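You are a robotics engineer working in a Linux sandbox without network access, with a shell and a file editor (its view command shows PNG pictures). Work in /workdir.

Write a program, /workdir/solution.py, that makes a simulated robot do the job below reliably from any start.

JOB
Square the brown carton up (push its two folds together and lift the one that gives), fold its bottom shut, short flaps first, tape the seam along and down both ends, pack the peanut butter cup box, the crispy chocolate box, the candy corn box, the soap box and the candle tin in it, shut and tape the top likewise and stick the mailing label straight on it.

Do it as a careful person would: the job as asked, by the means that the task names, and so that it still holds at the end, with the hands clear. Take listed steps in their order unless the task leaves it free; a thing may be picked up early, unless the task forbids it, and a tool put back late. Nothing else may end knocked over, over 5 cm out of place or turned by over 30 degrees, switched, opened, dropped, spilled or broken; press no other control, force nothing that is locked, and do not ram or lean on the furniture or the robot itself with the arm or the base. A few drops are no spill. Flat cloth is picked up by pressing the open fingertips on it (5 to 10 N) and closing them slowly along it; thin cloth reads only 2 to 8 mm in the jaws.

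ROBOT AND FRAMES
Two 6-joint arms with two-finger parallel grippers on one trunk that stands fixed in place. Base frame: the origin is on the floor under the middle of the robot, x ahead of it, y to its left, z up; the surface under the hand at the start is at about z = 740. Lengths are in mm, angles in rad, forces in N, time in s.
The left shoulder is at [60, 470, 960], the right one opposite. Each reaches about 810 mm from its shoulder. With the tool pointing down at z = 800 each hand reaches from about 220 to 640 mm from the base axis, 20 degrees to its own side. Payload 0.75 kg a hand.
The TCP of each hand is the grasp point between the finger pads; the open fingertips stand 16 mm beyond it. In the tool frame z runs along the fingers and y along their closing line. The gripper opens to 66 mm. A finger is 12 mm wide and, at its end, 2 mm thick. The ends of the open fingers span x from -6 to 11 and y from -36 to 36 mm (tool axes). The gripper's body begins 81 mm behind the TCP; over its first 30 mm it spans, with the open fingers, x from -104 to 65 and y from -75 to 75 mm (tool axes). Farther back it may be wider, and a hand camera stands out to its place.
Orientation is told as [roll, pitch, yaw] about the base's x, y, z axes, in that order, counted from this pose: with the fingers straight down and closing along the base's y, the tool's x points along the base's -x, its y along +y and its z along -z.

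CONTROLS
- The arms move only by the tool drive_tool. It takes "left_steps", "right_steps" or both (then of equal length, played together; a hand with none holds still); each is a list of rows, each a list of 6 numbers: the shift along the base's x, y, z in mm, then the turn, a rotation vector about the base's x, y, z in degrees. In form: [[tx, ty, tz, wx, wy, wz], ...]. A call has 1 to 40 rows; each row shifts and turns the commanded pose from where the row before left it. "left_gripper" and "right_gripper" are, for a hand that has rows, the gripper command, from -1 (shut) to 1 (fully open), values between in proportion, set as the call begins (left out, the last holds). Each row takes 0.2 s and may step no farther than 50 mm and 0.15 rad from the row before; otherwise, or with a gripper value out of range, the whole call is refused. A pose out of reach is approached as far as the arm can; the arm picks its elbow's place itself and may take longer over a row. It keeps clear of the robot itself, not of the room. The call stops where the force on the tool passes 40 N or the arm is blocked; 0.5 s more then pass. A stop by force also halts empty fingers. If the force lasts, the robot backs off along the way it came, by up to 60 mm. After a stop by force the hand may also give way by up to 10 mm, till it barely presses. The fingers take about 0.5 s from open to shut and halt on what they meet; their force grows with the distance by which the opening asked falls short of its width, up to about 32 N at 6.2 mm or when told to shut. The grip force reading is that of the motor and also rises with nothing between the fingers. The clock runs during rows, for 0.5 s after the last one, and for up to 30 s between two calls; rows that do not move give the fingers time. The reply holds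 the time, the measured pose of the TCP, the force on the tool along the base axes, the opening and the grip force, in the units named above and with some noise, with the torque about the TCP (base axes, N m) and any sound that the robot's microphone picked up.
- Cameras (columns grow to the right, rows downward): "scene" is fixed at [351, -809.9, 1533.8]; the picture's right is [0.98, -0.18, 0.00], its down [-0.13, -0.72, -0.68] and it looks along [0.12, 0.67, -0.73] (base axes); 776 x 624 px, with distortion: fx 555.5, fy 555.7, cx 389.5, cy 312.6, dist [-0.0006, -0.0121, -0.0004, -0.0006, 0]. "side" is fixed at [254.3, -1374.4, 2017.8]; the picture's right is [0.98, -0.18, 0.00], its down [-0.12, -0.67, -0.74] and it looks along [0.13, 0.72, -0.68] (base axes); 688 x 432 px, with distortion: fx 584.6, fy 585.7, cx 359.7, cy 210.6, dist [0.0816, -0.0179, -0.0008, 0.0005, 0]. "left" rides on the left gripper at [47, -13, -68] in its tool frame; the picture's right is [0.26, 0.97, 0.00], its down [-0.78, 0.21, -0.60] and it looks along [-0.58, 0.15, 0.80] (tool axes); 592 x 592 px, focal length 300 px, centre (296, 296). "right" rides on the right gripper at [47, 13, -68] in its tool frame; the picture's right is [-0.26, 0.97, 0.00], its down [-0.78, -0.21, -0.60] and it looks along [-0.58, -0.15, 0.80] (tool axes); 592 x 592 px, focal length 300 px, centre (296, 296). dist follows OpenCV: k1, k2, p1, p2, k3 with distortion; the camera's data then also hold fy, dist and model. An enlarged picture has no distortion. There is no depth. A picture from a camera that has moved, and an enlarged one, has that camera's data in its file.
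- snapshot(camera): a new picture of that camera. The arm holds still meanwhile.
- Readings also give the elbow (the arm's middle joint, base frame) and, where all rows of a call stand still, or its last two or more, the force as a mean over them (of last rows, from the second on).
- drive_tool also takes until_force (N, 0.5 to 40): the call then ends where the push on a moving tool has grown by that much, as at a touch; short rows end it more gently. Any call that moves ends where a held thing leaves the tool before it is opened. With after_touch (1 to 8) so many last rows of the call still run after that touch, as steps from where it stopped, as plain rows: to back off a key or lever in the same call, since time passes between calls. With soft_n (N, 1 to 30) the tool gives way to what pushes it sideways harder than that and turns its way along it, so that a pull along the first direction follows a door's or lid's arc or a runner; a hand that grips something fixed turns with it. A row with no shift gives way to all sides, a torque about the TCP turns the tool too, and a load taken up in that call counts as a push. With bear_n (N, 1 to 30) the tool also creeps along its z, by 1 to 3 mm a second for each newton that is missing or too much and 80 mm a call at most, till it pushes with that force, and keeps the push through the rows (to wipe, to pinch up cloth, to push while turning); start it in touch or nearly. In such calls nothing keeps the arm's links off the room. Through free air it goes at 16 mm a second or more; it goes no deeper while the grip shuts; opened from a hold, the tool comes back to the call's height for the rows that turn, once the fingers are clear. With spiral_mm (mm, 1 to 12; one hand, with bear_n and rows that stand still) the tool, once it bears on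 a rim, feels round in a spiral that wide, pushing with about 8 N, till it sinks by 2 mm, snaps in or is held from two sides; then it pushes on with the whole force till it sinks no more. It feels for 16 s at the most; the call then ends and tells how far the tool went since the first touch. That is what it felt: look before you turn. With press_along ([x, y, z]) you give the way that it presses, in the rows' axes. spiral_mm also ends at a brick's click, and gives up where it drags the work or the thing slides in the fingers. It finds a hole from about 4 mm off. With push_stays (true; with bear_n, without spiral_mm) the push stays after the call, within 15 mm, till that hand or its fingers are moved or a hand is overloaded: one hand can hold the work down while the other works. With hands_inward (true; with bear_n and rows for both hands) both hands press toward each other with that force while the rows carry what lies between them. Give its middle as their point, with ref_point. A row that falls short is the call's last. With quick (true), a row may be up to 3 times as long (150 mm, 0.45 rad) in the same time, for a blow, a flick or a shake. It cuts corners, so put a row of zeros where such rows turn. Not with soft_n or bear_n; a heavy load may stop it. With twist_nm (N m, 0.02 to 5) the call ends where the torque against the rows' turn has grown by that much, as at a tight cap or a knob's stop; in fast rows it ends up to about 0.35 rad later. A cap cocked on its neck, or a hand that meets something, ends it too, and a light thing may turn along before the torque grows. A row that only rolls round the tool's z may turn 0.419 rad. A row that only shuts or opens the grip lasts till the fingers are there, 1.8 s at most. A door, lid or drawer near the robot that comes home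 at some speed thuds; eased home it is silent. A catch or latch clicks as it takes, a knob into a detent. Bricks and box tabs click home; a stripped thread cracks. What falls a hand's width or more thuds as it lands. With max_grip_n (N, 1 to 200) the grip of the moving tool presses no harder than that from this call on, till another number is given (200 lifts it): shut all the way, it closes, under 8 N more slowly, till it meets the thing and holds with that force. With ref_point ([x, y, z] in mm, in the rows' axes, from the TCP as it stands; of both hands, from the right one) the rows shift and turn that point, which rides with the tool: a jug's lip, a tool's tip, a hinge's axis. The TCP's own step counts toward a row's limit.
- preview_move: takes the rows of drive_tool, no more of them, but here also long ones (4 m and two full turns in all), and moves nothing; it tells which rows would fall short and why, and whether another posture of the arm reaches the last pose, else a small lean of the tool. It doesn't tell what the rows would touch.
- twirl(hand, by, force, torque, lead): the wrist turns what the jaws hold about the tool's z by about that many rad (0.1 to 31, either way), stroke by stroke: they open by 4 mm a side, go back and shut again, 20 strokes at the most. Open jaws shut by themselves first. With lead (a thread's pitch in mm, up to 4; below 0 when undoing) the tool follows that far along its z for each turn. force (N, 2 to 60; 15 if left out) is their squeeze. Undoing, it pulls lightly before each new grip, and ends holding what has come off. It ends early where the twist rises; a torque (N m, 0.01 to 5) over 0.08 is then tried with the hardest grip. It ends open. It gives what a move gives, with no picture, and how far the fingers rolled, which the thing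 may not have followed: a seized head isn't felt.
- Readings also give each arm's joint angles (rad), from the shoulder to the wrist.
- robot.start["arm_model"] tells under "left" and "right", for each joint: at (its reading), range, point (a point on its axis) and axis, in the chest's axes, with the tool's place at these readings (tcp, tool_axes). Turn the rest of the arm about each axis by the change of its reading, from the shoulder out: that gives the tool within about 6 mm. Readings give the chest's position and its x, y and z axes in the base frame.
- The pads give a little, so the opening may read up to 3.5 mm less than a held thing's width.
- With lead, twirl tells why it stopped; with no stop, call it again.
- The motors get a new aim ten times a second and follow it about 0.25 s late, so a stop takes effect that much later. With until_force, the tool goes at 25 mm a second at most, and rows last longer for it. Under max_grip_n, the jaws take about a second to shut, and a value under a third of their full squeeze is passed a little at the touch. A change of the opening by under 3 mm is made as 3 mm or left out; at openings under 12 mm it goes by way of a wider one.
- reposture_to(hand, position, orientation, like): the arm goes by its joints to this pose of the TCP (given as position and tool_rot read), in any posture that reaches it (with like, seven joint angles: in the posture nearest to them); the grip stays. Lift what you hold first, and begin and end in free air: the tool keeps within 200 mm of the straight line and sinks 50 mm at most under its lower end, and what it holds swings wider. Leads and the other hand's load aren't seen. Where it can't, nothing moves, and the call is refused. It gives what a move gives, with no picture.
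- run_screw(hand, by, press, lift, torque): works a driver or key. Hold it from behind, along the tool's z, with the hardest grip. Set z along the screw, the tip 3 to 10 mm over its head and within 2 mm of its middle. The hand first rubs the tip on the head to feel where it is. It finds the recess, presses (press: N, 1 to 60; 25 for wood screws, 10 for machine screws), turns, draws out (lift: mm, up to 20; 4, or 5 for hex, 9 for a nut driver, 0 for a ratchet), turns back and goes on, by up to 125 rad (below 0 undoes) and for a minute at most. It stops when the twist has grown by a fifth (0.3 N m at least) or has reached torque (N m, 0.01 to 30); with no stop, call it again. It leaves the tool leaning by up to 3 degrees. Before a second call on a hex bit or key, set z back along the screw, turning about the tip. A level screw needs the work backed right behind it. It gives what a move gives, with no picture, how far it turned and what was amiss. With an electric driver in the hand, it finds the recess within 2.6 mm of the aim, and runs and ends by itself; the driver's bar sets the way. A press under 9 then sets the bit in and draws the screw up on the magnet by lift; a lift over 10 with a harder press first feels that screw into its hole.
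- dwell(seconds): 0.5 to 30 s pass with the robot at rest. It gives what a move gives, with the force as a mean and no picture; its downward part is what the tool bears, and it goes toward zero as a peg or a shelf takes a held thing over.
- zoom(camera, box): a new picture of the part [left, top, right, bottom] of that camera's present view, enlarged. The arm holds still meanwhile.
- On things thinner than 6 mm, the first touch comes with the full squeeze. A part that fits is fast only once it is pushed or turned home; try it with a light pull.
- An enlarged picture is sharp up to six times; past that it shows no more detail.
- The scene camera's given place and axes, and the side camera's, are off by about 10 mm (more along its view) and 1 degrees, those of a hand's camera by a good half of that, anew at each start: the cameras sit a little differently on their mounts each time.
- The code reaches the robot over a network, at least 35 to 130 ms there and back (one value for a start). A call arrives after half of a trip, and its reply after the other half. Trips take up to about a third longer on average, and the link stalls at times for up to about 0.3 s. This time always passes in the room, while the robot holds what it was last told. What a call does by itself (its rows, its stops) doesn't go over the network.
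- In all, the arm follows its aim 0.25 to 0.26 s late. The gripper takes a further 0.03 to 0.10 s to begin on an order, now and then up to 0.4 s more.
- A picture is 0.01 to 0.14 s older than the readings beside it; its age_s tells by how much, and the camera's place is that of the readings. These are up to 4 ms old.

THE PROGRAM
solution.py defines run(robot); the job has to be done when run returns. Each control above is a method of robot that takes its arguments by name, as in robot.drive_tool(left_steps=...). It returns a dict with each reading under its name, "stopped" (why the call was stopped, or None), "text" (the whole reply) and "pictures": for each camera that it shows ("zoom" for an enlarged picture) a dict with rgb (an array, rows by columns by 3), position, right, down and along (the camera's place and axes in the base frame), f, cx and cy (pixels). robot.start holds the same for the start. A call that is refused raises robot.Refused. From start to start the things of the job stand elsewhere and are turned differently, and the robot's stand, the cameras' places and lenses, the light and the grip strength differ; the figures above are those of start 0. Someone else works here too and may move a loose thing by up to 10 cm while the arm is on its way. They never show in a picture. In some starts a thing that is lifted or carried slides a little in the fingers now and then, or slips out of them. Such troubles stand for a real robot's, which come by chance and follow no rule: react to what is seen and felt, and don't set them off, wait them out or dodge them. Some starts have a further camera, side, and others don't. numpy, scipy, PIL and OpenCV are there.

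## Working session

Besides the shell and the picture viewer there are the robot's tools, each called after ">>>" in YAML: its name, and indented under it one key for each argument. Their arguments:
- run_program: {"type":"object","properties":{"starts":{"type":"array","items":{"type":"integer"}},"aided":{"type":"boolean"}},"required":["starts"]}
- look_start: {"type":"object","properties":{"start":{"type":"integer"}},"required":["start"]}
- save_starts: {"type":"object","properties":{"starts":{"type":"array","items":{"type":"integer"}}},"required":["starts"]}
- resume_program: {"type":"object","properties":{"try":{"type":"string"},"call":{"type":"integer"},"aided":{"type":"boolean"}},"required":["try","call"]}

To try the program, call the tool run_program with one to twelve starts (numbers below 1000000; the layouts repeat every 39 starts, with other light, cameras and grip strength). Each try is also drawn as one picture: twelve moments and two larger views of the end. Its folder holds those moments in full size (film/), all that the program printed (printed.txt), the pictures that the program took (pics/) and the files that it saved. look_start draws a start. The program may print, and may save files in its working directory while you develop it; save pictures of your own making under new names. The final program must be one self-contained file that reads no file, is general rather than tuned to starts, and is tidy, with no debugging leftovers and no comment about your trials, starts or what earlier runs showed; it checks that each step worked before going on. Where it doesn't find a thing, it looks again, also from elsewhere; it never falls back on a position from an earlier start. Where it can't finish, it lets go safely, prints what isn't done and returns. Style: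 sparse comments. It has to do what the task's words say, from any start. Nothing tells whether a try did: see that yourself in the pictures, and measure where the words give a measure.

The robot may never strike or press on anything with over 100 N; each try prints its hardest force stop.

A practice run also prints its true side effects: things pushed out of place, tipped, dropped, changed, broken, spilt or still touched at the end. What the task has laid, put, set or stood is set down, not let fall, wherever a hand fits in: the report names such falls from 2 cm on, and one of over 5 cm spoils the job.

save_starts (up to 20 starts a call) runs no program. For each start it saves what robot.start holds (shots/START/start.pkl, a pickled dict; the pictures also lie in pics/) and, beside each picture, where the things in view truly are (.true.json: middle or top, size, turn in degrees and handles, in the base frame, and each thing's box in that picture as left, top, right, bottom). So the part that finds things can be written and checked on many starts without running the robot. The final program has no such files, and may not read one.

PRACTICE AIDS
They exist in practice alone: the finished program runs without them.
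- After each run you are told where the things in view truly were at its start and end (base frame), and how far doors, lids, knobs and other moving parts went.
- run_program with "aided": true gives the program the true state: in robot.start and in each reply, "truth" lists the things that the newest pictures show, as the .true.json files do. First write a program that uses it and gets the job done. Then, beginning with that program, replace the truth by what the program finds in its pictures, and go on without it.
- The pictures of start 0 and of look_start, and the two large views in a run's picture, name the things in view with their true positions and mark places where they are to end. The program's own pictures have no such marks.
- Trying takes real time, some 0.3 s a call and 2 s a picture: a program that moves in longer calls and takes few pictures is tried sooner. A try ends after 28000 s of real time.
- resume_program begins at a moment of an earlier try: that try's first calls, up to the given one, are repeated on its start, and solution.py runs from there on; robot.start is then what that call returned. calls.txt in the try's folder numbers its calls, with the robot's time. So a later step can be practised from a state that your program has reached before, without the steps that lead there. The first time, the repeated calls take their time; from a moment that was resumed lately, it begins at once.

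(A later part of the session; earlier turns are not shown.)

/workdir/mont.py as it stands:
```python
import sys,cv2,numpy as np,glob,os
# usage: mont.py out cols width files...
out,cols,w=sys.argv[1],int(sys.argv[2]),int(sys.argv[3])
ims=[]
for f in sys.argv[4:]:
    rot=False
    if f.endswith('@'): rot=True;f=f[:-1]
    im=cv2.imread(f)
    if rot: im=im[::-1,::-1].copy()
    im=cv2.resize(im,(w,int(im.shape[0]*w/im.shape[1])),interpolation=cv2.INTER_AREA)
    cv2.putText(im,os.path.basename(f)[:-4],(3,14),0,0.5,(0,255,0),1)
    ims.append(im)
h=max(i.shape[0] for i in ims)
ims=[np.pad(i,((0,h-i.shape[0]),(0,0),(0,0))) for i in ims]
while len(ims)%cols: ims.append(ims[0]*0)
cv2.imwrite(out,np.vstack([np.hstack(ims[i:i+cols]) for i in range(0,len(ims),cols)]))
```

>>> run_program:
  starts: [201,130,134,155,195,146,202,205]

```text
start 201: the program ran to its end; ended at 869 s after 491 calls; force stops 6, the hardest at 46 N; side effects: none; picture: runs/137_start201/film.png
truly, at the start (base frame, mm): brown carton middle [483.0, 37.0, 742.0], turned -93.0 degrees; peanut butter cup box middle [678.0, 377.0, 760.0], turned -36.0 degrees; brown carton inside top [439.0, 40.0, 829.0], turned -93.0 degrees; crispy chocolate box middle [624.0, 302.0, 759.0], turned -34.0 degrees; candy corn box middle [568.0, 456.0, 761.0], turned -39.0 degrees; soap box middle [518.0, 377.0, 761.0], turned -36.0 degrees; candle tin middle [465.0, 463.0, 764.0], turned -126.0 degrees; mailing label middle [503.0, -470.0, 821.0], turned -98.0 degrees; brown carton front bottom flap middle [389.0, 42.0, 742.0], turned to -0.0 degrees (shut 90.0, open 0.0); brown carton back bottom flap middle [380.0, -127.0, 752.0], turned to 0.0 degrees (shut 90.0, open 0.0); brown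 carton left bottom flap middle [395.0, 77.0, 749.0], turned to 0.0 degrees (shut 90.0, open 0.0); brown carton right bottom flap middle [381.0, -162.0, 745.0], turned to 0.2 degrees (shut 90.0, open 0.0); brown carton back wall middle [473.0, -133.0, 752.0], turned to 178.0 degrees (shut 90.0, open 0.0); brown carton left wall middle [485.0, 72.0, 749.0], turned to 2.0 degrees (shut 90.0, open 0.0); brown carton right wall middle [471.0, -168.0, 745.0], turned to 2.0 degrees (shut 90.0, open 0.0); brown carton left top flap middle [575.0, 67.0, 749.0], turned to 0.0 degrees (shut 90.0, open 0.0)
truly, at the end (base frame, mm): brown carton middle [465.0, 30.0, 792.0], turned -91.0 degrees; peanut butter cup box middle [451.0, 267.0, 766.0], turned 103.0 degrees; brown carton inside top [378.0, 31.0, 748.0], turned -91.0 degrees; crispy chocolate box middle [624.0, 302.0, 759.0], turned -34.0 degrees; candy corn box middle [568.0, 456.0, 761.0], turned -39.0 degrees; soap box middle [518.0, 377.0, 761.0], turned -36.0 degrees; candle tin middle [465.0, 463.0, 764.0], turned -126.0 degrees; mailing label middle [503.0, -470.0, 821.0], turned -98.0 degrees; brown carton left top flap middle [379.0, 149.0, 882.0], turned to 0.9 degrees (shut 90.0, open 0.0); brown carton right top flap middle [377.0, -94.0, 882.0], turned to 0.8 degrees (shut 90.0, open 0.0); brown carton back top flap middle [292.0, 25.0, 886.0], turned to 0.9 degrees (shut 90.0, open 0.0); brown carton left wall middle [379.0, 149.0, 792.0], turned to 87.8 degrees (shut 90.0, open 0.0); brown carton front top flap middle [465.0, 30.0, 886.0], turned to -0.1 degrees (shut 90.0, open 0.0); brown carton right wall middle [377.0, -94.0, 792.0], turned to 87.8 degrees (shut 90.0, open 0.0); brown carton back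 wall middle [291.0, 25.0, 792.0], turned to 92.2 degrees (shut 90.0, open 0.0); brown carton left bottom flap middle [380.0, 106.0, 746.0], turned to 91.1 degrees (shut 90.0, open 0.0)
truly, parts that move: brown carton front bottom flap turns from 90 (shut) to 0 (open) degrees: -0 at the start, -0 to 90.5 on the way, 90.2 at the end; brown carton back bottom flap turns from 90 (shut) to 0 (open) degrees: 0 at the start, -0.1 to 90.5 on the way, 90.2 at the end; brown carton left bottom flap turns from 90 (shut) to 0 (open) degrees: 0 at the start, 0 to 156.2 on the way, 91.1 at the end; brown carton right bottom flap turns from 90 (shut) to 0 (open) degrees: 0.2 at the start, 0.2 to 155.1 on the way, 90.5 at the end; brown carton back wall turns from 90 (shut) to 0 (open) degrees: 178 at the start, 45 to 178 on the way, 92.2 at the end; brown carton left wall turns from 90 (shut) to 0 (open) degrees: 2 at the start, 2 to 135 on the way, 87.8 at the end; brown carton right wall turns from 90 (shut) to 0 (open) degrees: 2 at the start, 2 to 135 on the way, 87.8 at the end; brown carton left top flap turns from 90 (shut) to 0 (open) degrees: 0 at the start, 0 to 1.1 on the way, 0.9 at the end
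Trying to pack the peanut butter cup box: let go on purpose
Trying to pack the peanut butter cup box: stopped in row 6 (left hand): the force on the tool passed its limit at 44 N (the readings are from after the stop); the commanded pose is now the measured one
Trying to pack the peanut butter cup box: stopped in row 1 (left hand): the force on the tool passed its limit at 42 N (the readings are from after the stop); the commanded pose is now the measured one
Trying to pack the peanut butter cup box: stopped in row 1 (left hand): the force on the tool passed its limit at 46 N (the readings are from after the stop); the commanded pose is now the measured one
Trying to pack the peanut butter cup box: stopped in row 1 (left hand): the force on the tool passed its limit at 41 N (the readings are from after the stop); the commanded pose is now the measured one
Trying to pack the peanut butter cup box: stopped in row 6 (left hand): the force on the tool passed its limit at 42 N (the readings are from after the stop); the commanded pose is now the measured one
Trying to pack the peanut butter cup box: stopped in row 3 (left hand): the force on the tool passed its limit at 42 N (the readings are from after the stop); the commanded pose is now the measured one

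start 130: the program ran to its end; ended at 1283 s after 681 calls; force stops 0; side effects: none; picture: runs/137_start130/film.png
truly, at the start (base frame, mm): brown carton middle [471.0, 28.0, 742.0], turned -100.0 degrees; peanut butter cup box middle [692.0, 447.0, 760.0], turned 12.0 degrees; brown carton inside top [427.0, 36.0, 829.0], turned -100.0 degrees; crispy chocolate box middle [711.0, 356.0, 759.0], turned 14.0 degrees; candy corn box middle [560.0, 419.0, 761.0], turned 9.0 degrees; soap box middle [584.0, 329.0, 761.0], turned 12.0 degrees; candle tin middle [485.0, 347.0, 764.0], turned -78.0 degrees; mailing label middle [476.0, -486.0, 821.0], turned -82.0 degrees; brown carton back bottom flap middle [351.0, -124.0, 752.0], turned to 0.0 degrees (shut 90.0, open 0.0); brown carton back wall middle [443.0, -139.0, 752.0], turned to 178.0 degrees (shut 90.0, open 0.0); brown carton front bottom flap middle [379.0, 44.0, 742.0], turned to 0.0 degrees (shut 90.0, open 0.0); brown carton left bottom flap middle [388.0, 78.0, 749.0], turned to 0.0 degrees (shut 90.0, open 0.0); brown carton left wall middle [477.0, 63.0, 749.0], turned to 2.0 degrees (shut 90.0, open 0.0); brown carton back top flap middle [536.0, -155.0, 752.0], turned to -0.1 degrees (shut 90.0, open 0.0); brown carton front top flap middle [564.0, 13.0, 742.0], turned to 0.0 degrees (shut 90.0, open 0.0); brown carton left top flap middle [566.0, 48.0, 749.0], turned to 0.0 degrees (shut 90.0, open 0.0)
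truly, at the end (base frame, mm): brown carton middle [436.0, 59.0, 792.0], turned -31.0 degrees; peanut butter cup box middle [342.0, -25.0, 761.0], turned 152.0 degrees; brown carton inside top [391.0, -16.0, 748.0], turned -31.0 degrees; crispy chocolate box middle [385.0, 35.0, 760.0], turned 146.0 degrees; candy corn box middle [370.0, 41.0, 788.0], turned -28.0 degrees; soap box middle [323.0, -8.0, 790.0], turned -31.0 degrees; candle tin middle [379.0, -44.0, 793.0], turned -96.0 degrees; mailing label middle [377.0, -52.0, 845.0], turned 59.0 degrees; brown carton left top flap middle [327.0, 24.0, 839.0], turned to 89.9 degrees (shut 90.0, open 0.0); brown carton back top flap middle [374.0, -57.0, 843.0], turned to 90.2 degrees (shut 90.0, open 0.0); brown carton front top flap middle [413.0, 22.0, 843.0], turned to 90.2 degrees (shut 90.0, open 0.0); brown carton back wall middle [352.0, -94.0, 792.0], turned to 92.2 degrees (shut 90.0, open 0.0); brown carton right top flap middle [461.0, -59.0, 836.0], turned to 94.6 degrees (shut 90.0, open 0.0); brown carton left wall middle [289.0, 45.0, 792.0], turned to 87.8 degrees (shut 90.0, open 0.0); brown carton right wall middle [498.0, -80.0, 792.0], turned to 87.8 degrees (shut 90.0, open 0.0); brown carton left bottom flap middle [327.0, 24.0, 745.0], turned to 89.7 degrees (shut 90.0, open 0.0)
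truly, parts that move: brown carton back bottom flap turns from 90 (shut) to 0 (open) degrees: 0 at the start, 0 to 90.6 on the way, 90 at the end; brown carton back wall turns from 90 (shut) to 0 (open) degrees: 178 at the start, 45 to 178 on the way, 92.2 at the end; brown carton front bottom flap turns from 90 (shut) to 0 (open) degrees: 0 at the start, 0 to 90.6 on the way, 90 at the end; brown carton left bottom flap turns from 90 (shut) to 0 (open) degrees: 0 at the start, -0.3 to 156.2 on the way, 89.7 at the end; brown carton left wall turns from 90 (shut) to 0 (open) degrees: 2 at the start, 2 to 135 on the way, 87.8 at the end; brown carton back top flap turns from 90 (shut) to 0 (open) degrees: -0.1 at the start, -0.9 to 90.3 on the way, 90.2 at the end; brown carton front top flap turns from 90 (shut) to 0 (open) degrees: 0 at the start, 0 to 90.3 on the way, 90.2 at the end; brown carton left top flap turns from 90 (shut) to 0 (open) degrees: 0 at the start, -0.7 to 102.5 on the way, 89.9 at the end
Trying to pack the peanut butter cup box: let go on purpose
Trying to pack the crispy chocolate box: let go on purpose
Trying to pack the candy corn box: let go on purpose
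The label is 0.3 degrees off straight.

start 134: the program ran to its end; ended at 1349 s after 706 calls; force stops 0; side effects: none; picture: runs/137_start134/film.png
truly, at the start (base frame, mm): brown carton middle [389.0, 75.0, 742.0], turned -90.0 degrees; peanut butter cup box middle [673.0, 384.0, 760.0], turned -30.0 degrees; brown carton inside top [344.0, 75.0, 828.0], turned -90.0 degrees; crispy chocolate box middle [626.0, 304.0, 759.0], turned -28.0 degrees; candy corn box middle [556.0, 452.0, 761.0], turned -33.0 degrees; soap box middle [513.0, 369.0, 761.0], turned -30.0 degrees; candle tin middle [452.0, 449.0, 764.0], turned -120.0 degrees; mailing label middle [414.0, -469.0, 821.0], turned -90.0 degrees; brown carton back wall middle [389.0, -95.0, 752.0], turned to 178.0 degrees (shut 90.0, open 0.0); brown carton back bottom flap middle [295.0, -95.0, 752.0], turned to 0.0 degrees (shut 90.0, open 0.0); brown carton front bottom flap middle [295.0, 75.0, 742.0], turned to 0.0 degrees (shut 90.0, open 0.0); brown carton left wall middle [389.0, 110.0, 749.0], turned to 2.0 degrees (shut 90.0, open 0.0); brown carton left bottom flap middle [299.0, 110.0, 749.0], turned to 0.0 degrees (shut 90.0, open 0.0); brown carton right wall middle [389.0, -130.0, 745.0], turned to 2.0 degrees (shut 90.0, open 0.0); brown carton right bottom flap middle [299.0, -130.0, 745.0], turned to -0.0 degrees (shut 90.0, open 0.0); brown carton back top flap middle [483.0, -95.0, 752.0], turned to 0.0 degrees (shut 90.0, open 0.0)
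truly, at the end (base frame, mm): brown carton middle [426.0, 70.0, 792.0], turned -30.0 degrees; peanut butter cup box middle [337.0, -21.0, 761.0], turned -28.0 degrees; brown carton inside top [382.0, -5.0, 748.0], turned -30.0 degrees; crispy chocolate box middle [373.0, 42.0, 760.0], turned -32.0 degrees; candy corn box middle [369.0, 48.0, 788.0], turned -31.0 degrees; soap box middle [334.0, 55.0, 818.0], turned 151.0 degrees; candle tin middle [373.0, -36.0, 791.0], turned -148.0 degrees; mailing label middle [365.0, -39.0, 845.0], turned 60.0 degrees; brown carton back top flap middle [365.0, -46.0, 843.0], turned to 90.2 degrees (shut 90.0, open 0.0); brown carton left top flap middle [317.0, 35.0, 839.0], turned to 89.9 degrees (shut 90.0, open 0.0); brown carton front top flap middle [404.0, 33.0, 843.0], turned to 90.1 degrees (shut 90.0, open 0.0); brown carton back wall middle [343.0, -83.0, 792.0], turned to 92.2 degrees (shut 90.0, open 0.0); brown carton right top flap middle [452.0, -48.0, 836.0], turned to 94.6 degrees (shut 90.0, open 0.0); brown carton left wall middle [279.0, 55.0, 792.0], turned to 87.8 degrees (shut 90.0, open 0.0); brown carton right wall middle [490.0, -68.0, 792.0], turned to 87.8 degrees (shut 90.0, open 0.0); black tape gun middle [411.0, -328.0, 775.0], turned -1.0 degrees
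truly, parts that move: brown carton back wall turns from 90 (shut) to 0 (open) degrees: 178 at the start, 45 to 178 on the way, 92.2 at the end; brown carton back bottom flap turns from 90 (shut) to 0 (open) degrees: 0 at the start, 0 to 90.4 on the way, 90 at the end; brown carton front bottom flap turns from 90 (shut) to 0 (open) degrees: 0 at the start, 0 to 90.4 on the way, 90 at the end; brown carton left wall turns from 90 (shut) to 0 (open) degrees: 2 at the start, 2 to 135 on the way, 87.8 at the end; brown carton left bottom flap turns from 90 (shut) to 0 (open) degrees: 0 at the start, -0.5 to 154.9 on the way, 89.7 at the end; brown carton right wall turns from 90 (shut) to 0 (open) degrees: 2 at the start, 2 to 135 on the way, 87.8 at the end; brown carton right bottom flap turns from 90 (shut) to 0 (open) degrees: -0 at the start, -0.3 to 156.7 on the way, 90.9 at the end; brown carton back top flap turns from 90 (shut) to 0 (open) degrees: 0 at the start, 0 to 90.3 on the way, 90.2 at the end
Trying to pack the crispy chocolate box: let go on purpose
Trying to pack the candy corn box: let go on purpose
Trying to pack the soap box: let go on purpose
The label is 0.3 degrees off straight.

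start 155: the program ran to its end; ended at 1259 s after 683 calls; force stops 0; side effects: none; picture: runs/137_start155/film.png
truly, at the start (base frame, mm): brown carton middle [391.0, 34.0, 742.0], turned -75.0 degrees; peanut butter cup box middle [645.0, 377.0, 760.0], turned -16.0 degrees; brown carton inside top [348.0, 22.0, 829.0], turned -75.0 degrees; crispy chocolate box middle [619.0, 288.0, 759.0], turned -14.0 degrees; candy corn box middle [515.0, 414.0, 761.0], turned -19.0 degrees; soap box middle [494.0, 323.0, 761.0], turned -16.0 degrees; candle tin middle [415.0, 385.0, 764.0], turned -106.0 degrees; mailing label middle [471.0, -473.0, 821.0], turned -84.0 degrees; brown carton front bottom flap middle [301.0, 9.0, 742.0], turned to 0.0 degrees (shut 90.0, open 0.0); brown carton left bottom flap middle [295.0, 44.0, 749.0], turned to 0.0 degrees (shut 90.0, open 0.0); brown carton back bottom flap middle [346.0, -155.0, 752.0], turned to 0.0 degrees (shut 90.0, open 0.0); brown carton left wall middle [382.0, 68.0, 749.0], turned to 2.0 degrees (shut 90.0, open 0.0); brown carton back wall middle [436.0, -130.0, 752.0], turned to 178.0 degrees (shut 90.0, open 0.0); brown carton front top flap middle [481.0, 59.0, 742.0], turned to 0.0 degrees (shut 90.0, open 0.0); brown carton left top flap middle [468.0, 92.0, 749.0], turned to 0.0 degrees (shut 90.0, open 0.0); brown carton back top flap middle [527.0, -105.0, 752.0], turned to 0.0 degrees (shut 90.0, open 0.0)
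truly, at the end (base frame, mm): brown carton middle [435.0, 59.0, 792.0], turned -31.0 degrees; peanut butter cup box middle [343.0, -32.0, 761.0], turned 151.0 degrees; brown carton inside top [391.0, -16.0, 748.0], turned -31.0 degrees; crispy chocolate box middle [379.0, 31.0, 760.0], turned 150.0 degrees; candy corn box middle [374.0, 35.0, 788.0], turned -28.0 degrees; soap box middle [316.0, -16.0, 790.0], turned -29.0 degrees; candle tin middle [377.0, -47.0, 793.0], turned -140.0 degrees; mailing label middle [379.0, -56.0, 845.0], turned 59.0 degrees; brown carton back top flap middle [374.0, -57.0, 843.0], turned to 90.2 degrees (shut 90.0, open 0.0); brown carton left top flap middle [327.0, 24.0, 839.0], turned to 89.9 degrees (shut 90.0, open 0.0); brown carton front top flap middle [413.0, 22.0, 843.0], turned to 90.2 degrees (shut 90.0, open 0.0); brown carton back wall middle [352.0, -94.0, 792.0], turned to 92.2 degrees (shut 90.0, open 0.0); brown carton right top flap middle [461.0, -59.0, 836.0], turned to 94.6 degrees (shut 90.0, open 0.0); brown carton left wall middle [289.0, 45.0, 792.0], turned to 87.8 degrees (shut 90.0, open 0.0); brown carton right wall middle [498.0, -80.0, 792.0], turned to 87.8 degrees (shut 90.0, open 0.0); brown carton left bottom flap middle [327.0, 24.0, 745.0], turned to 89.7 degrees (shut 90.0, open 0.0)
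truly, parts that move: brown carton front bottom flap turns from 90 (shut) to 0 (open) degrees: 0 at the start, 0 to 90.4 on the way, 90 at the end; brown carton left bottom flap turns from 90 (shut) to 0 (open) degrees: 0 at the start, -0.9 to 154.5 on the way, 89.7 at the end; brown carton back bottom flap turns from 90 (shut) to 0 (open) degrees: 0 at the start, -0.6 to 90.5 on the way, 90 at the end; brown carton left wall turns from 90 (shut) to 0 (open) degrees: 2 at the start, 2 to 135 on the way, 87.8 at the end; brown carton back wall turns from 90 (shut) to 0 (open) degrees: 178 at the start, 45 to 178 on the way, 92.2 at the end; brown carton front top flap turns from 90 (shut) to 0 (open) degrees: 0 at the start, 0 to 90.3 on the way, 90.2 at the end; brown carton left top flap turns from 90 (shut) to 0 (open) degrees: 0 at the start, -0.9 to 101.9 on the way, 89.9 at the end; brown carton back top flap turns from 90 (shut) to 0 (open) degrees: 0 at the start, -1.1 to 90.3 on the way, 90.2 at the end
Trying to pack the peanut butter cup box: let go on purpose
Trying to pack the crispy chocolate box: let go on purpose
Trying to pack the candy corn box: let go on purpose
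The label is 0.3 degrees off straight.

start 195: the program ran to its end; ended at 1577 s after 876 calls; force stops 2, the hardest at 42 N; side effects: parcel treats was pushed out of place; picture: runs/137_start195/film.png
truly, at the start (base frame, mm): brown carton middle [468.0, 21.0, 742.0], turned -106.0 degrees; peanut butter cup box middle [618.0, 353.0, 760.0], turned -10.0 degrees; brown carton inside top [425.0, 34.0, 828.0], turned -106.0 degrees; crispy chocolate box middle [603.0, 262.0, 759.0], turned -8.0 degrees; candy corn box middle [485.0, 376.0, 761.0], turned -13.0 degrees; soap box middle [474.0, 284.0, 761.0], turned -10.0 degrees; candle tin middle [389.0, 337.0, 764.0], turned -100.0 degrees; mailing label middle [465.0, -544.0, 821.0], turned -96.0 degrees; brown carton back bottom flap middle [330.0, -115.0, 752.0], turned to 0.0 degrees (shut 90.0, open 0.0); brown carton front bottom flap middle [378.0, 48.0, 742.0], turned to 0.0 degrees (shut 90.0, open 0.0); brown carton left bottom flap middle [391.0, 80.0, 749.0], turned to 0.0 degrees (shut 90.0, open 0.0); brown carton back wall middle [420.0, -142.0, 752.0], turned to 178.0 degrees (shut 90.0, open 0.0); brown carton right bottom flap middle [324.0, -150.0, 745.0], turned to -0.0 degrees (shut 90.0, open 0.0); brown carton left wall middle [477.0, 55.0, 749.0], turned to 2.0 degrees (shut 90.0, open 0.0); brown carton back top flap middle [510.0, -168.0, 752.0], turned to 0.0 degrees (shut 90.0, open 0.0); brown carton front top flap middle [558.0, -5.0, 742.0], turned to 0.0 degrees (shut 90.0, open 0.0)
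truly, at the end (base frame, mm): brown carton middle [438.0, 56.0, 792.0], turned -31.0 degrees; peanut butter cup box middle [351.0, -39.0, 760.0], turned -31.0 degrees; brown carton inside top [393.0, -19.0, 748.0], turned -31.0 degrees; crispy chocolate box middle [378.0, 29.0, 760.0], turned -32.0 degrees; candy corn box middle [378.0, 34.0, 788.0], turned -31.0 degrees; soap box middle [322.0, -14.0, 792.0], turned -34.0 degrees; candle tin middle [384.0, -49.0, 791.0], turned -154.0 degrees; mailing label middle [375.0, -55.0, 845.0], turned 59.0 degrees; brown carton left top flap middle [327.0, 22.0, 839.0], turned to 89.9 degrees (shut 90.0, open 0.0); brown carton back top flap middle [372.0, -57.0, 843.0], turned to 90.1 degrees (shut 90.0, open 0.0); brown carton front top flap middle [416.0, 19.0, 843.0], turned to 90.2 degrees (shut 90.0, open 0.0); brown carton back wall middle [350.0, -94.0, 792.0], turned to 90.6 degrees (shut 90.0, open 0.0); brown carton right top flap middle [461.0, -60.0, 837.0], turned to 92.6 degrees (shut 90.0, open 0.0); brown carton left wall middle [289.0, 44.0, 792.0], turned to 89.4 degrees (shut 90.0, open 0.0); brown carton right wall middle [498.0, -82.0, 792.0], turned to 89.4 degrees (shut 90.0, open 0.0); brown carton left bottom flap middle [327.0, 22.0, 745.0], turned to 89.7 degrees (shut 90.0, open 0.0)
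truly, parts that move: brown carton back bottom flap turns from 90 (shut) to 0 (open) degrees: 0 at the start, 0 to 90.4 on the way, 90 at the end; brown carton front bottom flap turns from 90 (shut) to 0 (open) degrees: 0 at the start, 0 to 90.4 on the way, 90 at the end; brown carton left bottom flap turns from 90 (shut) to 0 (open) degrees: 0 at the start, -1 to 153.2 on the way, 89.7 at the end; brown carton back wall turns from 90 (shut) to 0 (open) degrees: 178 at the start, 45 to 178 on the way, 90.6 at the end; brown carton right bottom flap turns from 90 (shut) to 0 (open) degrees: -0 at the start, -0.4 to 155 on the way, 89.7 at the end; brown carton left wall turns from 90 (shut) to 0 (open) degrees: 2 at the start, 2 to 135 on the way, 89.4 at the end; brown carton back top flap turns from 90 (shut) to 0 (open) degrees: 0 at the start, -1.4 to 90.3 on the way, 90.1 at the end; brown carton front top flap turns from 90 (shut) to 0 (open) degrees: 0 at the start, -1.4 to 90.3 on the way, 90.2 at the end
Trying to tape the bottom: the roller has left its track
Trying to pack the peanut butter cup box: let go on purpose
Trying to pack the peanut butter cup box: stopped in row 2 (left hand): the force on the tool passed its limit at 40 N (the readings are from after the stop); the commanded pose is now the measured one
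Trying to pack the crispy chocolate box: let go on purpose
Trying to pack the crispy chocolate box: stopped in row 1 (left hand): the force on the tool passed its limit at 42 N (the readings are from after the stop); the commanded pose is now the measured one
Trying to pack the candy corn box: let go on purpose
The label is 1.3 degrees off straight.

start 146: the program ran to its end; ended at 1315 s after 763 calls; force stops 1, the hardest at 40 N; side effects: parcel candle on the floor; parcel treats was pushed out of place; picture: runs/137_start146/film.png
truly, at the start (base frame, mm): brown carton middle [439.0, 75.0, 742.0], turned -90.0 degrees; peanut butter cup box middle [608.0, 418.0, 760.0], turned 15.0 degrees; brown carton inside top [394.0, 75.0, 828.0], turned -90.0 degrees; crispy chocolate box middle [632.0, 328.0, 759.0], turned 17.0 degrees; candy corn box middle [477.0, 382.0, 761.0], turned 12.0 degrees; soap box middle [507.0, 293.0, 761.0], turned 15.0 degrees; candle tin middle [407.0, 305.0, 764.0], turned -75.0 degrees; mailing label middle [464.0, -469.0, 821.0], turned -90.0 degrees; brown carton back bottom flap middle [345.0, -95.0, 752.0], turned to 0.0 degrees (shut 90.0, open 0.0); brown carton right bottom flap middle [349.0, -130.0, 745.0], turned to -0.0 degrees (shut 90.0, open 0.0); brown carton back wall middle [439.0, -95.0, 752.0], turned to 178.0 degrees (shut 90.0, open 0.0); brown carton front bottom flap middle [345.0, 75.0, 742.0], turned to 0.0 degrees (shut 90.0, open 0.0); brown carton right wall middle [439.0, -130.0, 745.0], turned to 2.0 degrees (shut 90.0, open 0.0); brown carton left bottom flap middle [349.0, 110.0, 749.0], turned to 0.0 degrees (shut 90.0, open 0.0); treat board middle [528.0, 349.0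, 743.0], turned -75.0 degrees; brown carton left wall middle [439.0, 110.0, 749.0], turned to 2.0 degrees (shut 90.0, open 0.0)
truly, at the end (base frame, mm): brown carton middle [470.0, -101.0, 792.0], turned -86.0 degrees; peanut butter cup box middle [344.0, -78.0, 761.0], turned -84.0 degrees; brown carton inside top [383.0, -107.0, 748.0], turned -86.0 degrees; crispy chocolate box middle [419.0, -60.0, 760.0], turned -86.0 degrees; candy corn box middle [417.0, -61.0, 788.0], turned -87.0 degrees; soap box middle [349.0, -36.0, 790.0], turned -87.0 degrees; candle tin middle [-84.0, 407.0, 18.0], turned -152.0 degrees; mailing label middle [464.0, -469.0, 821.0], turned -90.0 degrees; brown carton left top flap middle [376.0, 6.0, 882.0], turned to 7.8 degrees (shut 90.0, open 0.0); brown carton right top flap middle [392.0, -232.0, 882.0], turned to 0.3 degrees (shut 90.0, open 0.0); brown carton back top flap middle [298.0, -119.0, 886.0], turned to 0.8 degrees (shut 90.0, open 0.0); brown carton front top flap middle [469.0, -101.0, 886.0], turned to 1.1 degrees (shut 90.0, open 0.0); brown carton left wall middle [375.0, 11.0, 792.0], turned to 87.8 degrees (shut 90.0, open 0.0); brown carton right wall middle [392.0, -232.0, 792.0], turned to 87.8 degrees (shut 90.0, open 0.0); brown carton back wall middle [297.0, -119.0, 792.0], turned to 92.2 degrees (shut 90.0, open 0.0); brown carton left bottom flap middle [380.0, -32.0, 745.0], turned to 89.8 degrees (shut 90.0, open 0.0)
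truly, parts that move: brown carton back bottom flap turns from 90 (shut) to 0 (open) degrees: 0 at the start, 0 to 90.5 on the way, 90 at the end; brown carton right bottom flap turns from 90 (shut) to 0 (open) degrees: -0 at the start, -0 to 155.1 on the way, 90.3 at the end; brown carton back wall turns from 90 (shut) to 0 (open) degrees: 178 at the start, 45 to 178 on the way, 92.2 at the end; brown carton front bottom flap turns from 90 (shut) to 0 (open) degrees: 0 at the start, 0 to 90.5 on the way, 90.1 at the end; brown carton right wall turns from 90 (shut) to 0 (open) degrees: 2 at the start, 2 to 135 on the way, 87.8 at the end; brown carton left bottom flap turns from 90 (shut) to 0 (open) degrees: 0 at the start, -1.5 to 155.7 on the way, 89.8 at the end; brown carton left wall turns from 90 (shut) to 0 (open) degrees: 2 at the start, 2 to 135 on the way, 87.8 at the end; brown carton right top flap turns from 90 (shut) to 0 (open) degrees: -0 at the start, -0.2 to 0.4 on the way, 0.3 at the end
Trying to pack the peanut butter cup box: let go on purpose
Trying to pack the crispy chocolate box: let go on purpose
Trying to pack the candy corn box: let go on purpose
Trying to pack the candle tin: stopped in row 8 (left hand): the force on the tool passed its limit at 40 N (the readings are from after the stop); the commanded pose is now the measured one
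Trying to pack the candle tin: the candle tin is not to be seen
Trying to pack the candle tin: the candle tin is not to be seen
Trying to pack the candle tin: the candle tin is not to be seen
Trying to pack the candle tin: the candle tin is not to be seen
Trying to pack the candle tin: the candle tin is not to be seen
Trying to pack the candle tin: the candle tin is not to be seen

start 202: the program ran to its end; ended at 1336 s after 711 calls; force stops 0; side effects: parcel soap was dropped, not set down; picture: runs/137_start202/film.png
truly, at the start (base frame, mm): brown carton middle [409.0, 48.0, 742.0], turned -81.0 degrees; peanut butter cup box middle [497.0, 298.0, 760.0], turned -79.0 degrees; brown carton inside top [365.0, 41.0, 828.0], turned -81.0 degrees; crispy chocolate box middle [406.0, 281.0, 759.0], turned -77.0 degrees; candy corn box middle [472.0, 431.0, 761.0], turned -82.0 degrees; soap box middle [381.0, 408.0, 761.0], turned -79.0 degrees; candle tin middle [401.0, 507.0, 764.0], turned -169.0 degrees; mailing label middle [451.0, -493.0, 821.0], turned -86.0 degrees; brown carton front bottom flap middle [316.0, 34.0, 742.0], turned to 0.0 degrees (shut 90.0, open 0.0); brown carton left bottom flap middle [315.0, 69.0, 749.0], turned to 0.0 degrees (shut 90.0, open 0.0); brown carton left wall middle [404.0, 83.0, 749.0], turned to 2.0 degrees (shut 90.0, open 0.0); brown carton back bottom flap middle [343.0, -134.0, 752.0], turned to 0.0 degrees (shut 90.0, open 0.0); brown carton back wall middle [435.0, -120.0, 752.0], turned to 178.0 degrees (shut 90.0, open 0.0); treat board middle [435.0, 383.0, 743.0], turned -169.0 degrees; brown carton front top flap middle [502.0, 63.0, 742.0], turned to 0.0 degrees (shut 90.0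, open 0.0); brown carton left top flap middle [493.0, 97.0, 749.0], turned to 0.0 degrees (shut 90.0, open 0.0)
truly, at the end (base frame, mm): brown carton middle [435.0, 57.0, 792.0], turned -31.0 degrees; peanut butter cup box middle [343.0, -37.0, 761.0], turned -31.0 degrees; brown carton inside top [390.0, -17.0, 748.0], turned -31.0 degrees; crispy chocolate box middle [375.0, 35.0, 760.0], turned -32.0 degrees; candy corn box middle [380.0, 34.0, 788.0], turned 148.0 degrees; soap box middle [301.0, -28.0, 790.0], turned 149.0 degrees; candle tin middle [376.0, -48.0, 793.0], turned 153.0 degrees; mailing label middle [376.0, -56.0, 845.0], turned 58.0 degrees; brown carton left top flap middle [326.0, 24.0, 839.0], turned to 89.9 degrees (shut 90.0, open 0.0); brown carton back top flap middle [373.0, -57.0, 843.0], turned to 90.1 degrees (shut 90.0, open 0.0); brown carton front top flap middle [413.0, 20.0, 843.0], turned to 90.1 degrees (shut 90.0, open 0.0); brown carton back wall middle [350.0, -94.0, 792.0], turned to 92.2 degrees (shut 90.0, open 0.0); brown carton right top flap middle [459.0, -61.0, 837.0], turned to 93.3 degrees (shut 90.0, open 0.0); brown carton left wall middle [289.0, 45.0, 792.0], turned to 87.8 degrees (shut 90.0, open 0.0); brown carton right wall middle [497.0, -82.0, 792.0], turned to 87.8 degrees (shut 90.0, open 0.0); brown carton left bottom flap middle [326.0, 24.0, 745.0], turned to 89.7 degrees (shut 90.0, open 0.0)
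truly, parts that move: brown carton front bottom flap turns from 90 (shut) to 0 (open) degrees: 0 at the start, 0 to 90.5 on the way, 90 at the end; brown carton left bottom flap turns from 90 (shut) to 0 (open) degrees: 0 at the start, -0.7 to 155.5 on the way, 89.7 at the end; brown carton left wall turns from 90 (shut) to 0 (open) degrees: 2 at the start, 2 to 135 on the way, 87.8 at the end; brown carton back bottom flap turns from 90 (shut) to 0 (open) degrees: 0 at the start, 0 to 90.4 on the way, 90 at the end; brown carton back wall turns from 90 (shut) to 0 (open) degrees: 178 at the start, 45 to 178 on the way, 92.2 at the end; brown carton front top flap turns from 90 (shut) to 0 (open) degrees: 0 at the start, 0 to 90.3 on the way, 90.1 at the end; brown carton left top flap turns from 90 (shut) to 0 (open) degrees: 0 at the start, -0.6 to 103.3 on the way, 89.9 at the end; brown carton back top flap turns from 90 (shut) to 0 (open) degrees: 0 at the start, -1.9 to 90.3 on the way, 90.1 at the end
Trying to pack the crispy chocolate box: let go on purpose
Trying to pack the crispy chocolate box: stopped in row 5 (left hand): the held thing left the tool; the commanded pose is now the measured one
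Trying to pack the candy corn box: let go on purpose
Trying to pack the candy corn box: stopped in row 5 (left hand): the held thing left the tool; the commanded pose is now the measured one
Trying to pack the soap box: let go on purpose
The label is 1.3 degrees off straight.

start 205: the program ran to its end; ended at 1054 s after 597 calls; force stops 1, the hardest at 52 N; side effects: parcel soap was dropped, not set down; soap box was let fall 15 cm into its place; picture: runs/137_start205/film.png
truly, at the start (base frame, mm): brown carton middle [401.0, 53.0, 742.0], turned -95.0 degrees; peanut butter cup box middle [482.0, 500.0, 760.0], turned 61.0 degrees; brown carton inside top [357.0, 57.0, 828.0], turned -95.0 degrees; crispy chocolate box middle [564.0, 455.0, 759.0], turned 63.0 degrees; candy corn box middle [417.0, 382.0, 761.0], turned 58.0 degrees; soap box middle [501.0, 341.0, 761.0], turned 61.0 degrees; candle tin middle [423.0, 278.0, 764.0], turned -29.0 degrees; mailing label middle [477.0, -487.0, 821.0], turned -88.0 degrees; brown carton back wall middle [385.0, -116.0, 752.0], turned to 178.0 degrees (shut 90.0, open 0.0); brown carton back bottom flap middle [292.0, -108.0, 752.0], turned to 0.0 degrees (shut 90.0, open 0.0); brown carton front bottom flap middle [308.0, 62.0, 742.0], turned to 0.0 degrees (shut 90.0, open 0.0); brown carton left wall middle [404.0, 88.0, 749.0], turned to 2.0 degrees (shut 90.0, open 0.0); brown carton right bottom flap middle [292.0, -143.0, 745.0], turned to -0.0 degrees (shut 90.0, open 0.0); brown carton left bottom flap middle [315.0, 96.0, 749.0], turned to 0.0 degrees (shut 90.0, open 0.0); brown carton back top flap middle [479.0, -125.0, 752.0], turned to 0.0 degrees (shut 90.0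, open 0.0); brown carton front top flap middle [494.0, 44.0, 742.0], turned to 0.0 degrees (shut 90.0, open 0.0)
truly, at the end (base frame, mm): brown carton middle [456.0, 27.0, 792.0], turned -89.0 degrees; peanut butter cup box middle [330.0, 55.0, 761.0], turned 91.0 degrees; brown carton inside top [369.0, 26.0, 748.0], turned -89.0 degrees; crispy chocolate box middle [407.0, 64.0, 760.0], turned 90.0 degrees; candy corn box middle [400.0, 63.0, 788.0], turned -89.0 degrees; soap box middle [334.0, 74.0, 800.0], turned -88.0 degrees; candle tin middle [577.0, 277.0, 758.0], turned -46.0 degrees; mailing label middle [477.0, -487.0, 821.0], turned -88.0 degrees; brown carton left top flap middle [367.0, 145.0, 882.0], turned to -1.5 degrees (shut 90.0, open 0.0); brown carton right top flap middle [372.0, -99.0, 882.0], turned to 0.2 degrees (shut 90.0, open 0.0); brown carton back top flap middle [287.0, 17.0, 886.0], turned to 6.2 degrees (shut 90.0, open 0.0); brown carton left wall middle [367.0, 144.0, 792.0], turned to 87.8 degrees (shut 90.0, open 0.0); brown carton right wall middle [372.0, -99.0, 792.0], turned to 87.8 degrees (shut 90.0, open 0.0); brown carton front top flap middle [457.0, 27.0, 886.0], turned to -0.9 degrees (shut 90.0, open 0.0); brown carton back wall middle [283.0, 17.0, 792.0], turned to 92.2 degrees (shut 90.0, open 0.0); brown carton right bottom flap middle [370.0, -56.0, 746.0], turned to 90.9 degrees (shut 90.0, open 0.0)
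truly, parts that move: brown carton back wall turns from 90 (shut) to 0 (open) degrees: 178 at the start, 45 to 178 on the way, 92.2 at the end; brown carton back bottom flap turns from 90 (shut) to 0 (open) degrees: 0 at the start, 0 to 90.5 on the way, 90.1 at the end; brown carton front bottom flap turns from 90 (shut) to 0 (open) degrees: 0 at the start, 0 to 90.5 on the way, 90.2 at the end; brown carton left wall turns from 90 (shut) to 0 (open) degrees: 2 at the start, 2 to 135 on the way, 87.8 at the end; brown carton right bottom flap turns from 90 (shut) to 0 (open) degrees: -0 at the start, -0.5 to 155.7 on the way, 90.9 at the end; brown carton left bottom flap turns from 90 (shut) to 0 (open) degrees: 0 at the start, -0.2 to 155.6 on the way, 89.9 at the end; brown carton back top flap turns from 90 (shut) to 0 (open) degrees: 0 at the start, -0.6 to 16.1 on the way, 6.2 at the end; brown carton front top flap turns from 90 (shut) to 0 (open) degrees: 0 at the start, -0.9 to 1.9 on the way, -0.9 at the end
Trying to pack the crispy chocolate box: let go on purpose
Trying to pack the candy corn box: let go on purpose
Trying to pack the soap box: let go on purpose
Trying to pack the soap box: the soap box is not to be seen
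Trying to pack the soap box: the soap box is not to be seen
Trying to pack the soap box: the soap box is not to be seen
Trying to pack the soap box: the soap box is not to be seen
Trying to pack the soap box: stopped in row 8 (left hand): the force on the tool passed its limit at 52 N (the readings are from after the stop); the commanded pose is now the measured one
Trying to pack the soap box: the soap box is not to be seen
```

```bash
cd /workdir; for s in 201 195 146 205; do echo "== $s"; sed -n '/-- pack the peanut/,/-- fold the top/p' runs/137_start$s/log.txt | grep -E "inside|DRAWN|STOP|END|moved|^--" | cut -c1-105 | sed 's/stopped in //; s/(left hand): the force.*//' | head -34; done
```

```text
== 201
-- pack the peanut butter cup box @227 t=504
-- pack the peanut butter cup box #1 @269 t=563
  inside False
  [275] peanut bu moved[ 30.6 128.4] -86 s0.54 
  [280] peanut bu moved[5.2 7.8] -0 s0.56 
  [284] peanut bu moved[ -1.6 -18.1] 0 s0.58 
  [288] peanut bu moved[-30.1  21.5] -0 s0.48 
  STOP 295 pack/fetch/pick/draw_clear/draw_clear row 6 
-- pack the peanut butter cup box #2 @308 t=614
  inside False
  [317] peanut bu moved[ 26.9 -27.6] 3 s0.40 
  [322] peanut bu moved[ 4.1 25.2] 1 s0.61 
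  [327] peanut bu moved[-32.8 -24.4] 1 s0.58 
  STOP 333 pack/fetch/pick/draw_clear/draw_clear/approach row 1 
-- pack the peanut butter cup box #3 @346 t=666
  inside False
  [355] peanut bu moved[24.4 -3.3] 0 s0.42 
  [360] peanut bu moved[ 5.6 22.8] 0 s0.62 
  [365] peanut bu moved[-36.  -23.3] 1 s0.59 
  STOP 371 pack/fetch/pick/draw_clear/draw_clear/approach row 1 
-- pack the peanut butter cup box #4 @384 t=718
  inside False
  [393] peanut bu moved[27.  -3.8] -0 s0.41 
  [398] peanut bu moved[ 4.  22.1] -0 s0.56 
  [403] peanut bu moved[-34.4 -23. ] 1 s0.58 
  STOP 409 pack/fetch/pick/draw_clear/draw_clear/approach row 1 
-- pack the peanut butter cup box #5 @422 t=771
  inside False
  [431] peanut bu moved[26.7 -3.5] -0 s0.42 
  [437] peanut bu moved[-27.7  22.3] 0 s0.49 
  STOP 444 pack/fetch/pick/draw_clear/draw_clear row 6 
-- pack the peanut butter cup box #6 @457 t=821
  inside False
  [466] peanut bu moved[ 26.  -25.4] 2 s0.42 
== 195
-- pack the peanut butter cup box @310 t=639
-- pack the peanut butter cup box #1 @352 t=693
  inside False
  [358] peanut bu moved[26.9 35.3] -62 s0.79 
  DRAWN gap 37 -> 147 (473.2, 177.9) turned -61.6 (300.6, 288.4) turned -59.1
  STOP 385 pack/stow/stow row 2 
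-- pack the peanut butter cup box #2 @406 t=781
  inside False
-- pack the crispy chocolate box @434 t=821
-- pack the crispy chocolate box #1 @476 t=876
  inside False
  [488] crispy ch moved[41.2 23.4] 83 s0.40 
  [498] crispy ch moved[-30.7 -28.4] -7 s0.76 
  DRAWN gap 39 -> 117 (471.5, 126.3) turned 83.4 (324.7, 256.2) turned 76.6
  STOP 503 pack/fetch/pick row 1 
-- pack the crispy chocolate box #2 @516 t=941
  inside False
  [528] crispy ch moved[-19.7  -2.4] -23 s0.73 
  DRAWN gap 64 -> 183 (324.7, 256.6) turned 76.6 (312.8, 375.3) turned 53.1
-- pack the candy corn box @558 t=1011
  [561] candy cor moved[23.7 92.7] -24 s0.87 
-- pack the candy corn box #1 @591 t=1052
  inside False
  [594] candy cor moved[38.8 45.9] -62 s0.80 
  DRAWN gap 111 -> 214 (447.2, 209.4) turned -62.2 (316.6, 405.3) turned -62.2
-- pack the soap box @630 t=1115
  [633] soap box moved[-8.2 98.8] -24 s0.80 
-- pack the candle tin @662 t=1155
  [665] candle ti moved[ 10.8 131.8] 0 s0.72 
  [689] candle ti moved[-4.8 -4.4] 0 s0.83 
-- fold the top's short flaps @694 t=1196
== 146
-- pack the peanut butter cup box @260 t=547
-- pack the peanut butter cup box #1 @290 t=587
  inside False
  [296] peanut bu moved[33.8 42.5] -51 s0.85 
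  [307] peanut bu moved[ 9.2 -3.5] 0 s0.90 
  DRAWN gap 43 -> 319 (471.9, 182.0) turned -50.7 (333.1, 460.6) turned -50.4
-- pack the crispy chocolate box @334 t=665
-- pack the crispy chocolate box #1 @387 t=730
  inside False
  [393] crispy ch moved[47.3 39.7] -82 s0.54 
  [403] crispy ch moved[20.1 -7.4] -36 s0.72 
  DRAWN gap 43 -> 308 (496.8, 148.9) turned -82.4 (325.3, 449.1) turned -118.7
-- pack the candy corn box @429 t=809
  [438] candy cor moved[ 74.3 179.9] -44 s0.88 
-- pack the candy corn box #1 @465 t=859
  inside False
  [471] candy cor moved[26.9 32.8] -81 s0.89 
  DRAWN gap 80 -> 310 (501.6, 203.6) turned 98.8 (318.1, 452.5) turned 98.9
-- pack the soap box @512 t=940
  [521] soap box moved[ 18.1 199.3] -44 s0.79 
-- pack the candle tin @552 t=993
  [561] candle ti moved[-197.8   39.4] 0 s0.38 
  [576] candle ti moved[-139.7  -13.1] 0 s0.38 
  DRAWN gap 6 -> 1 (346.8, 149.1) turned 106.0 (366.2, 144.4) turned 106.0
  [583] candle ti moved[-55.7  -0.3] 0 s0.38 
  [600] candle ti moved[-207.7   -7.6] 0 s0.41 
  DRAWN gap -52 -> -66 (381.9, 90.9) turned 106.0 (379.7, 77.5) turned 106.0
  [609] candle ti moved[-35.4  73.6] 0 s0.38 
  STOP 612 pack/fetch/pick/draw_clear/draw_clear/approach row 8 
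-- pack the candle tin #1 @625 t=1115
  inside False
-- pack the candle tin #2 @648 t=1152
  inside False
-- pack the candle tin #3 @671 t=1185
== 205
-- pack the peanut butter cup box @246 t=519
-- pack the crispy chocolate box @277 t=566
-- pack the crispy chocolate box #1 @310 t=610
  inside False
  [316] crispy ch moved[43.4 37.2] 84 s0.78 
  [326] crispy ch moved[ -8.6 -13.5] 7 s0.73 
  DRAWN gap 85 -> 377 (523.5, 195.9) turned 83.8 (342.5, 520.0) turned 90.6
-- pack the candy corn box @354 t=692
  [360] candy cor moved[ -4.7 145. ] 32 s0.78 
-- pack the candy corn box #1 @387 t=739
  inside False
  [393] candy cor moved[20.  81.6] -80 s0.86 
  [403] candy cor moved[-10.6  -4.5] 1 s0.97 
  DRAWN gap 59 -> 333 (433.6, 203.1) turned 100.1 (321.2, 475.3) turned 101.0
-- pack the soap box @430 t=814
  [433] soap box moved[74.1 40.4] -21 s0.82 
-- pack the soap box #1 @460 t=859
  inside False
-- pack the soap box #2 @483 t=892
  inside False
-- pack the soap box #3 @506 t=924
  inside False
-- pack the soap box #4 @529 t=957
  inside False
-- pack the soap box #5 @552 t=989
  inside False
  [558] soap box moved[-14.9 -15.4] 3 s0.52 
  STOP 561 pack/fetch/pick/draw_clear/draw_clear/approach row 8 
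-- pack the soap box #6 @574 t=1022
  inside False
END ['pack the soap box', 'pack the candle tin', "fold the top's short flaps", "fold the top's long flaps
```

```bash
cd /workdir && python3 mont.py v/a.png 5 320 $(ls runs/137_start201/p[0-9]*.png | head -3) $(ls runs/137_start195/p[0-9]*.png | head -7) $(ls runs/137_start146/p[0-9]*.png| head -9) $(ls runs/137_start205/p[0-9]*.png | head -6); ls runs/137_start{201,195,146,205}/p[0-9]*.png | sed 's/.*start//' | tr '\n' ' '
```

```text
146/p276_dropped.png 146/p308_drawn.png 146/p373_dropped.png 146/p404_drawn.png 146/p451_dropped.png 146/p485_drawn.png 146/p577_drawn.png 146/p601_drawn.png 195/p338_dropped.png 195/p371_drawn.png 195/p462_dropped.png 195/p499_drawn.png 195/p529_drawn.png 195/p577_dropped.png 195/p604_drawn.png 201/p255_dropped.png 205/p296_dropped.png 205/p327_drawn.png 205/p373_dropped.png 205/p404_drawn.png 205/p446_dropped.png 
```

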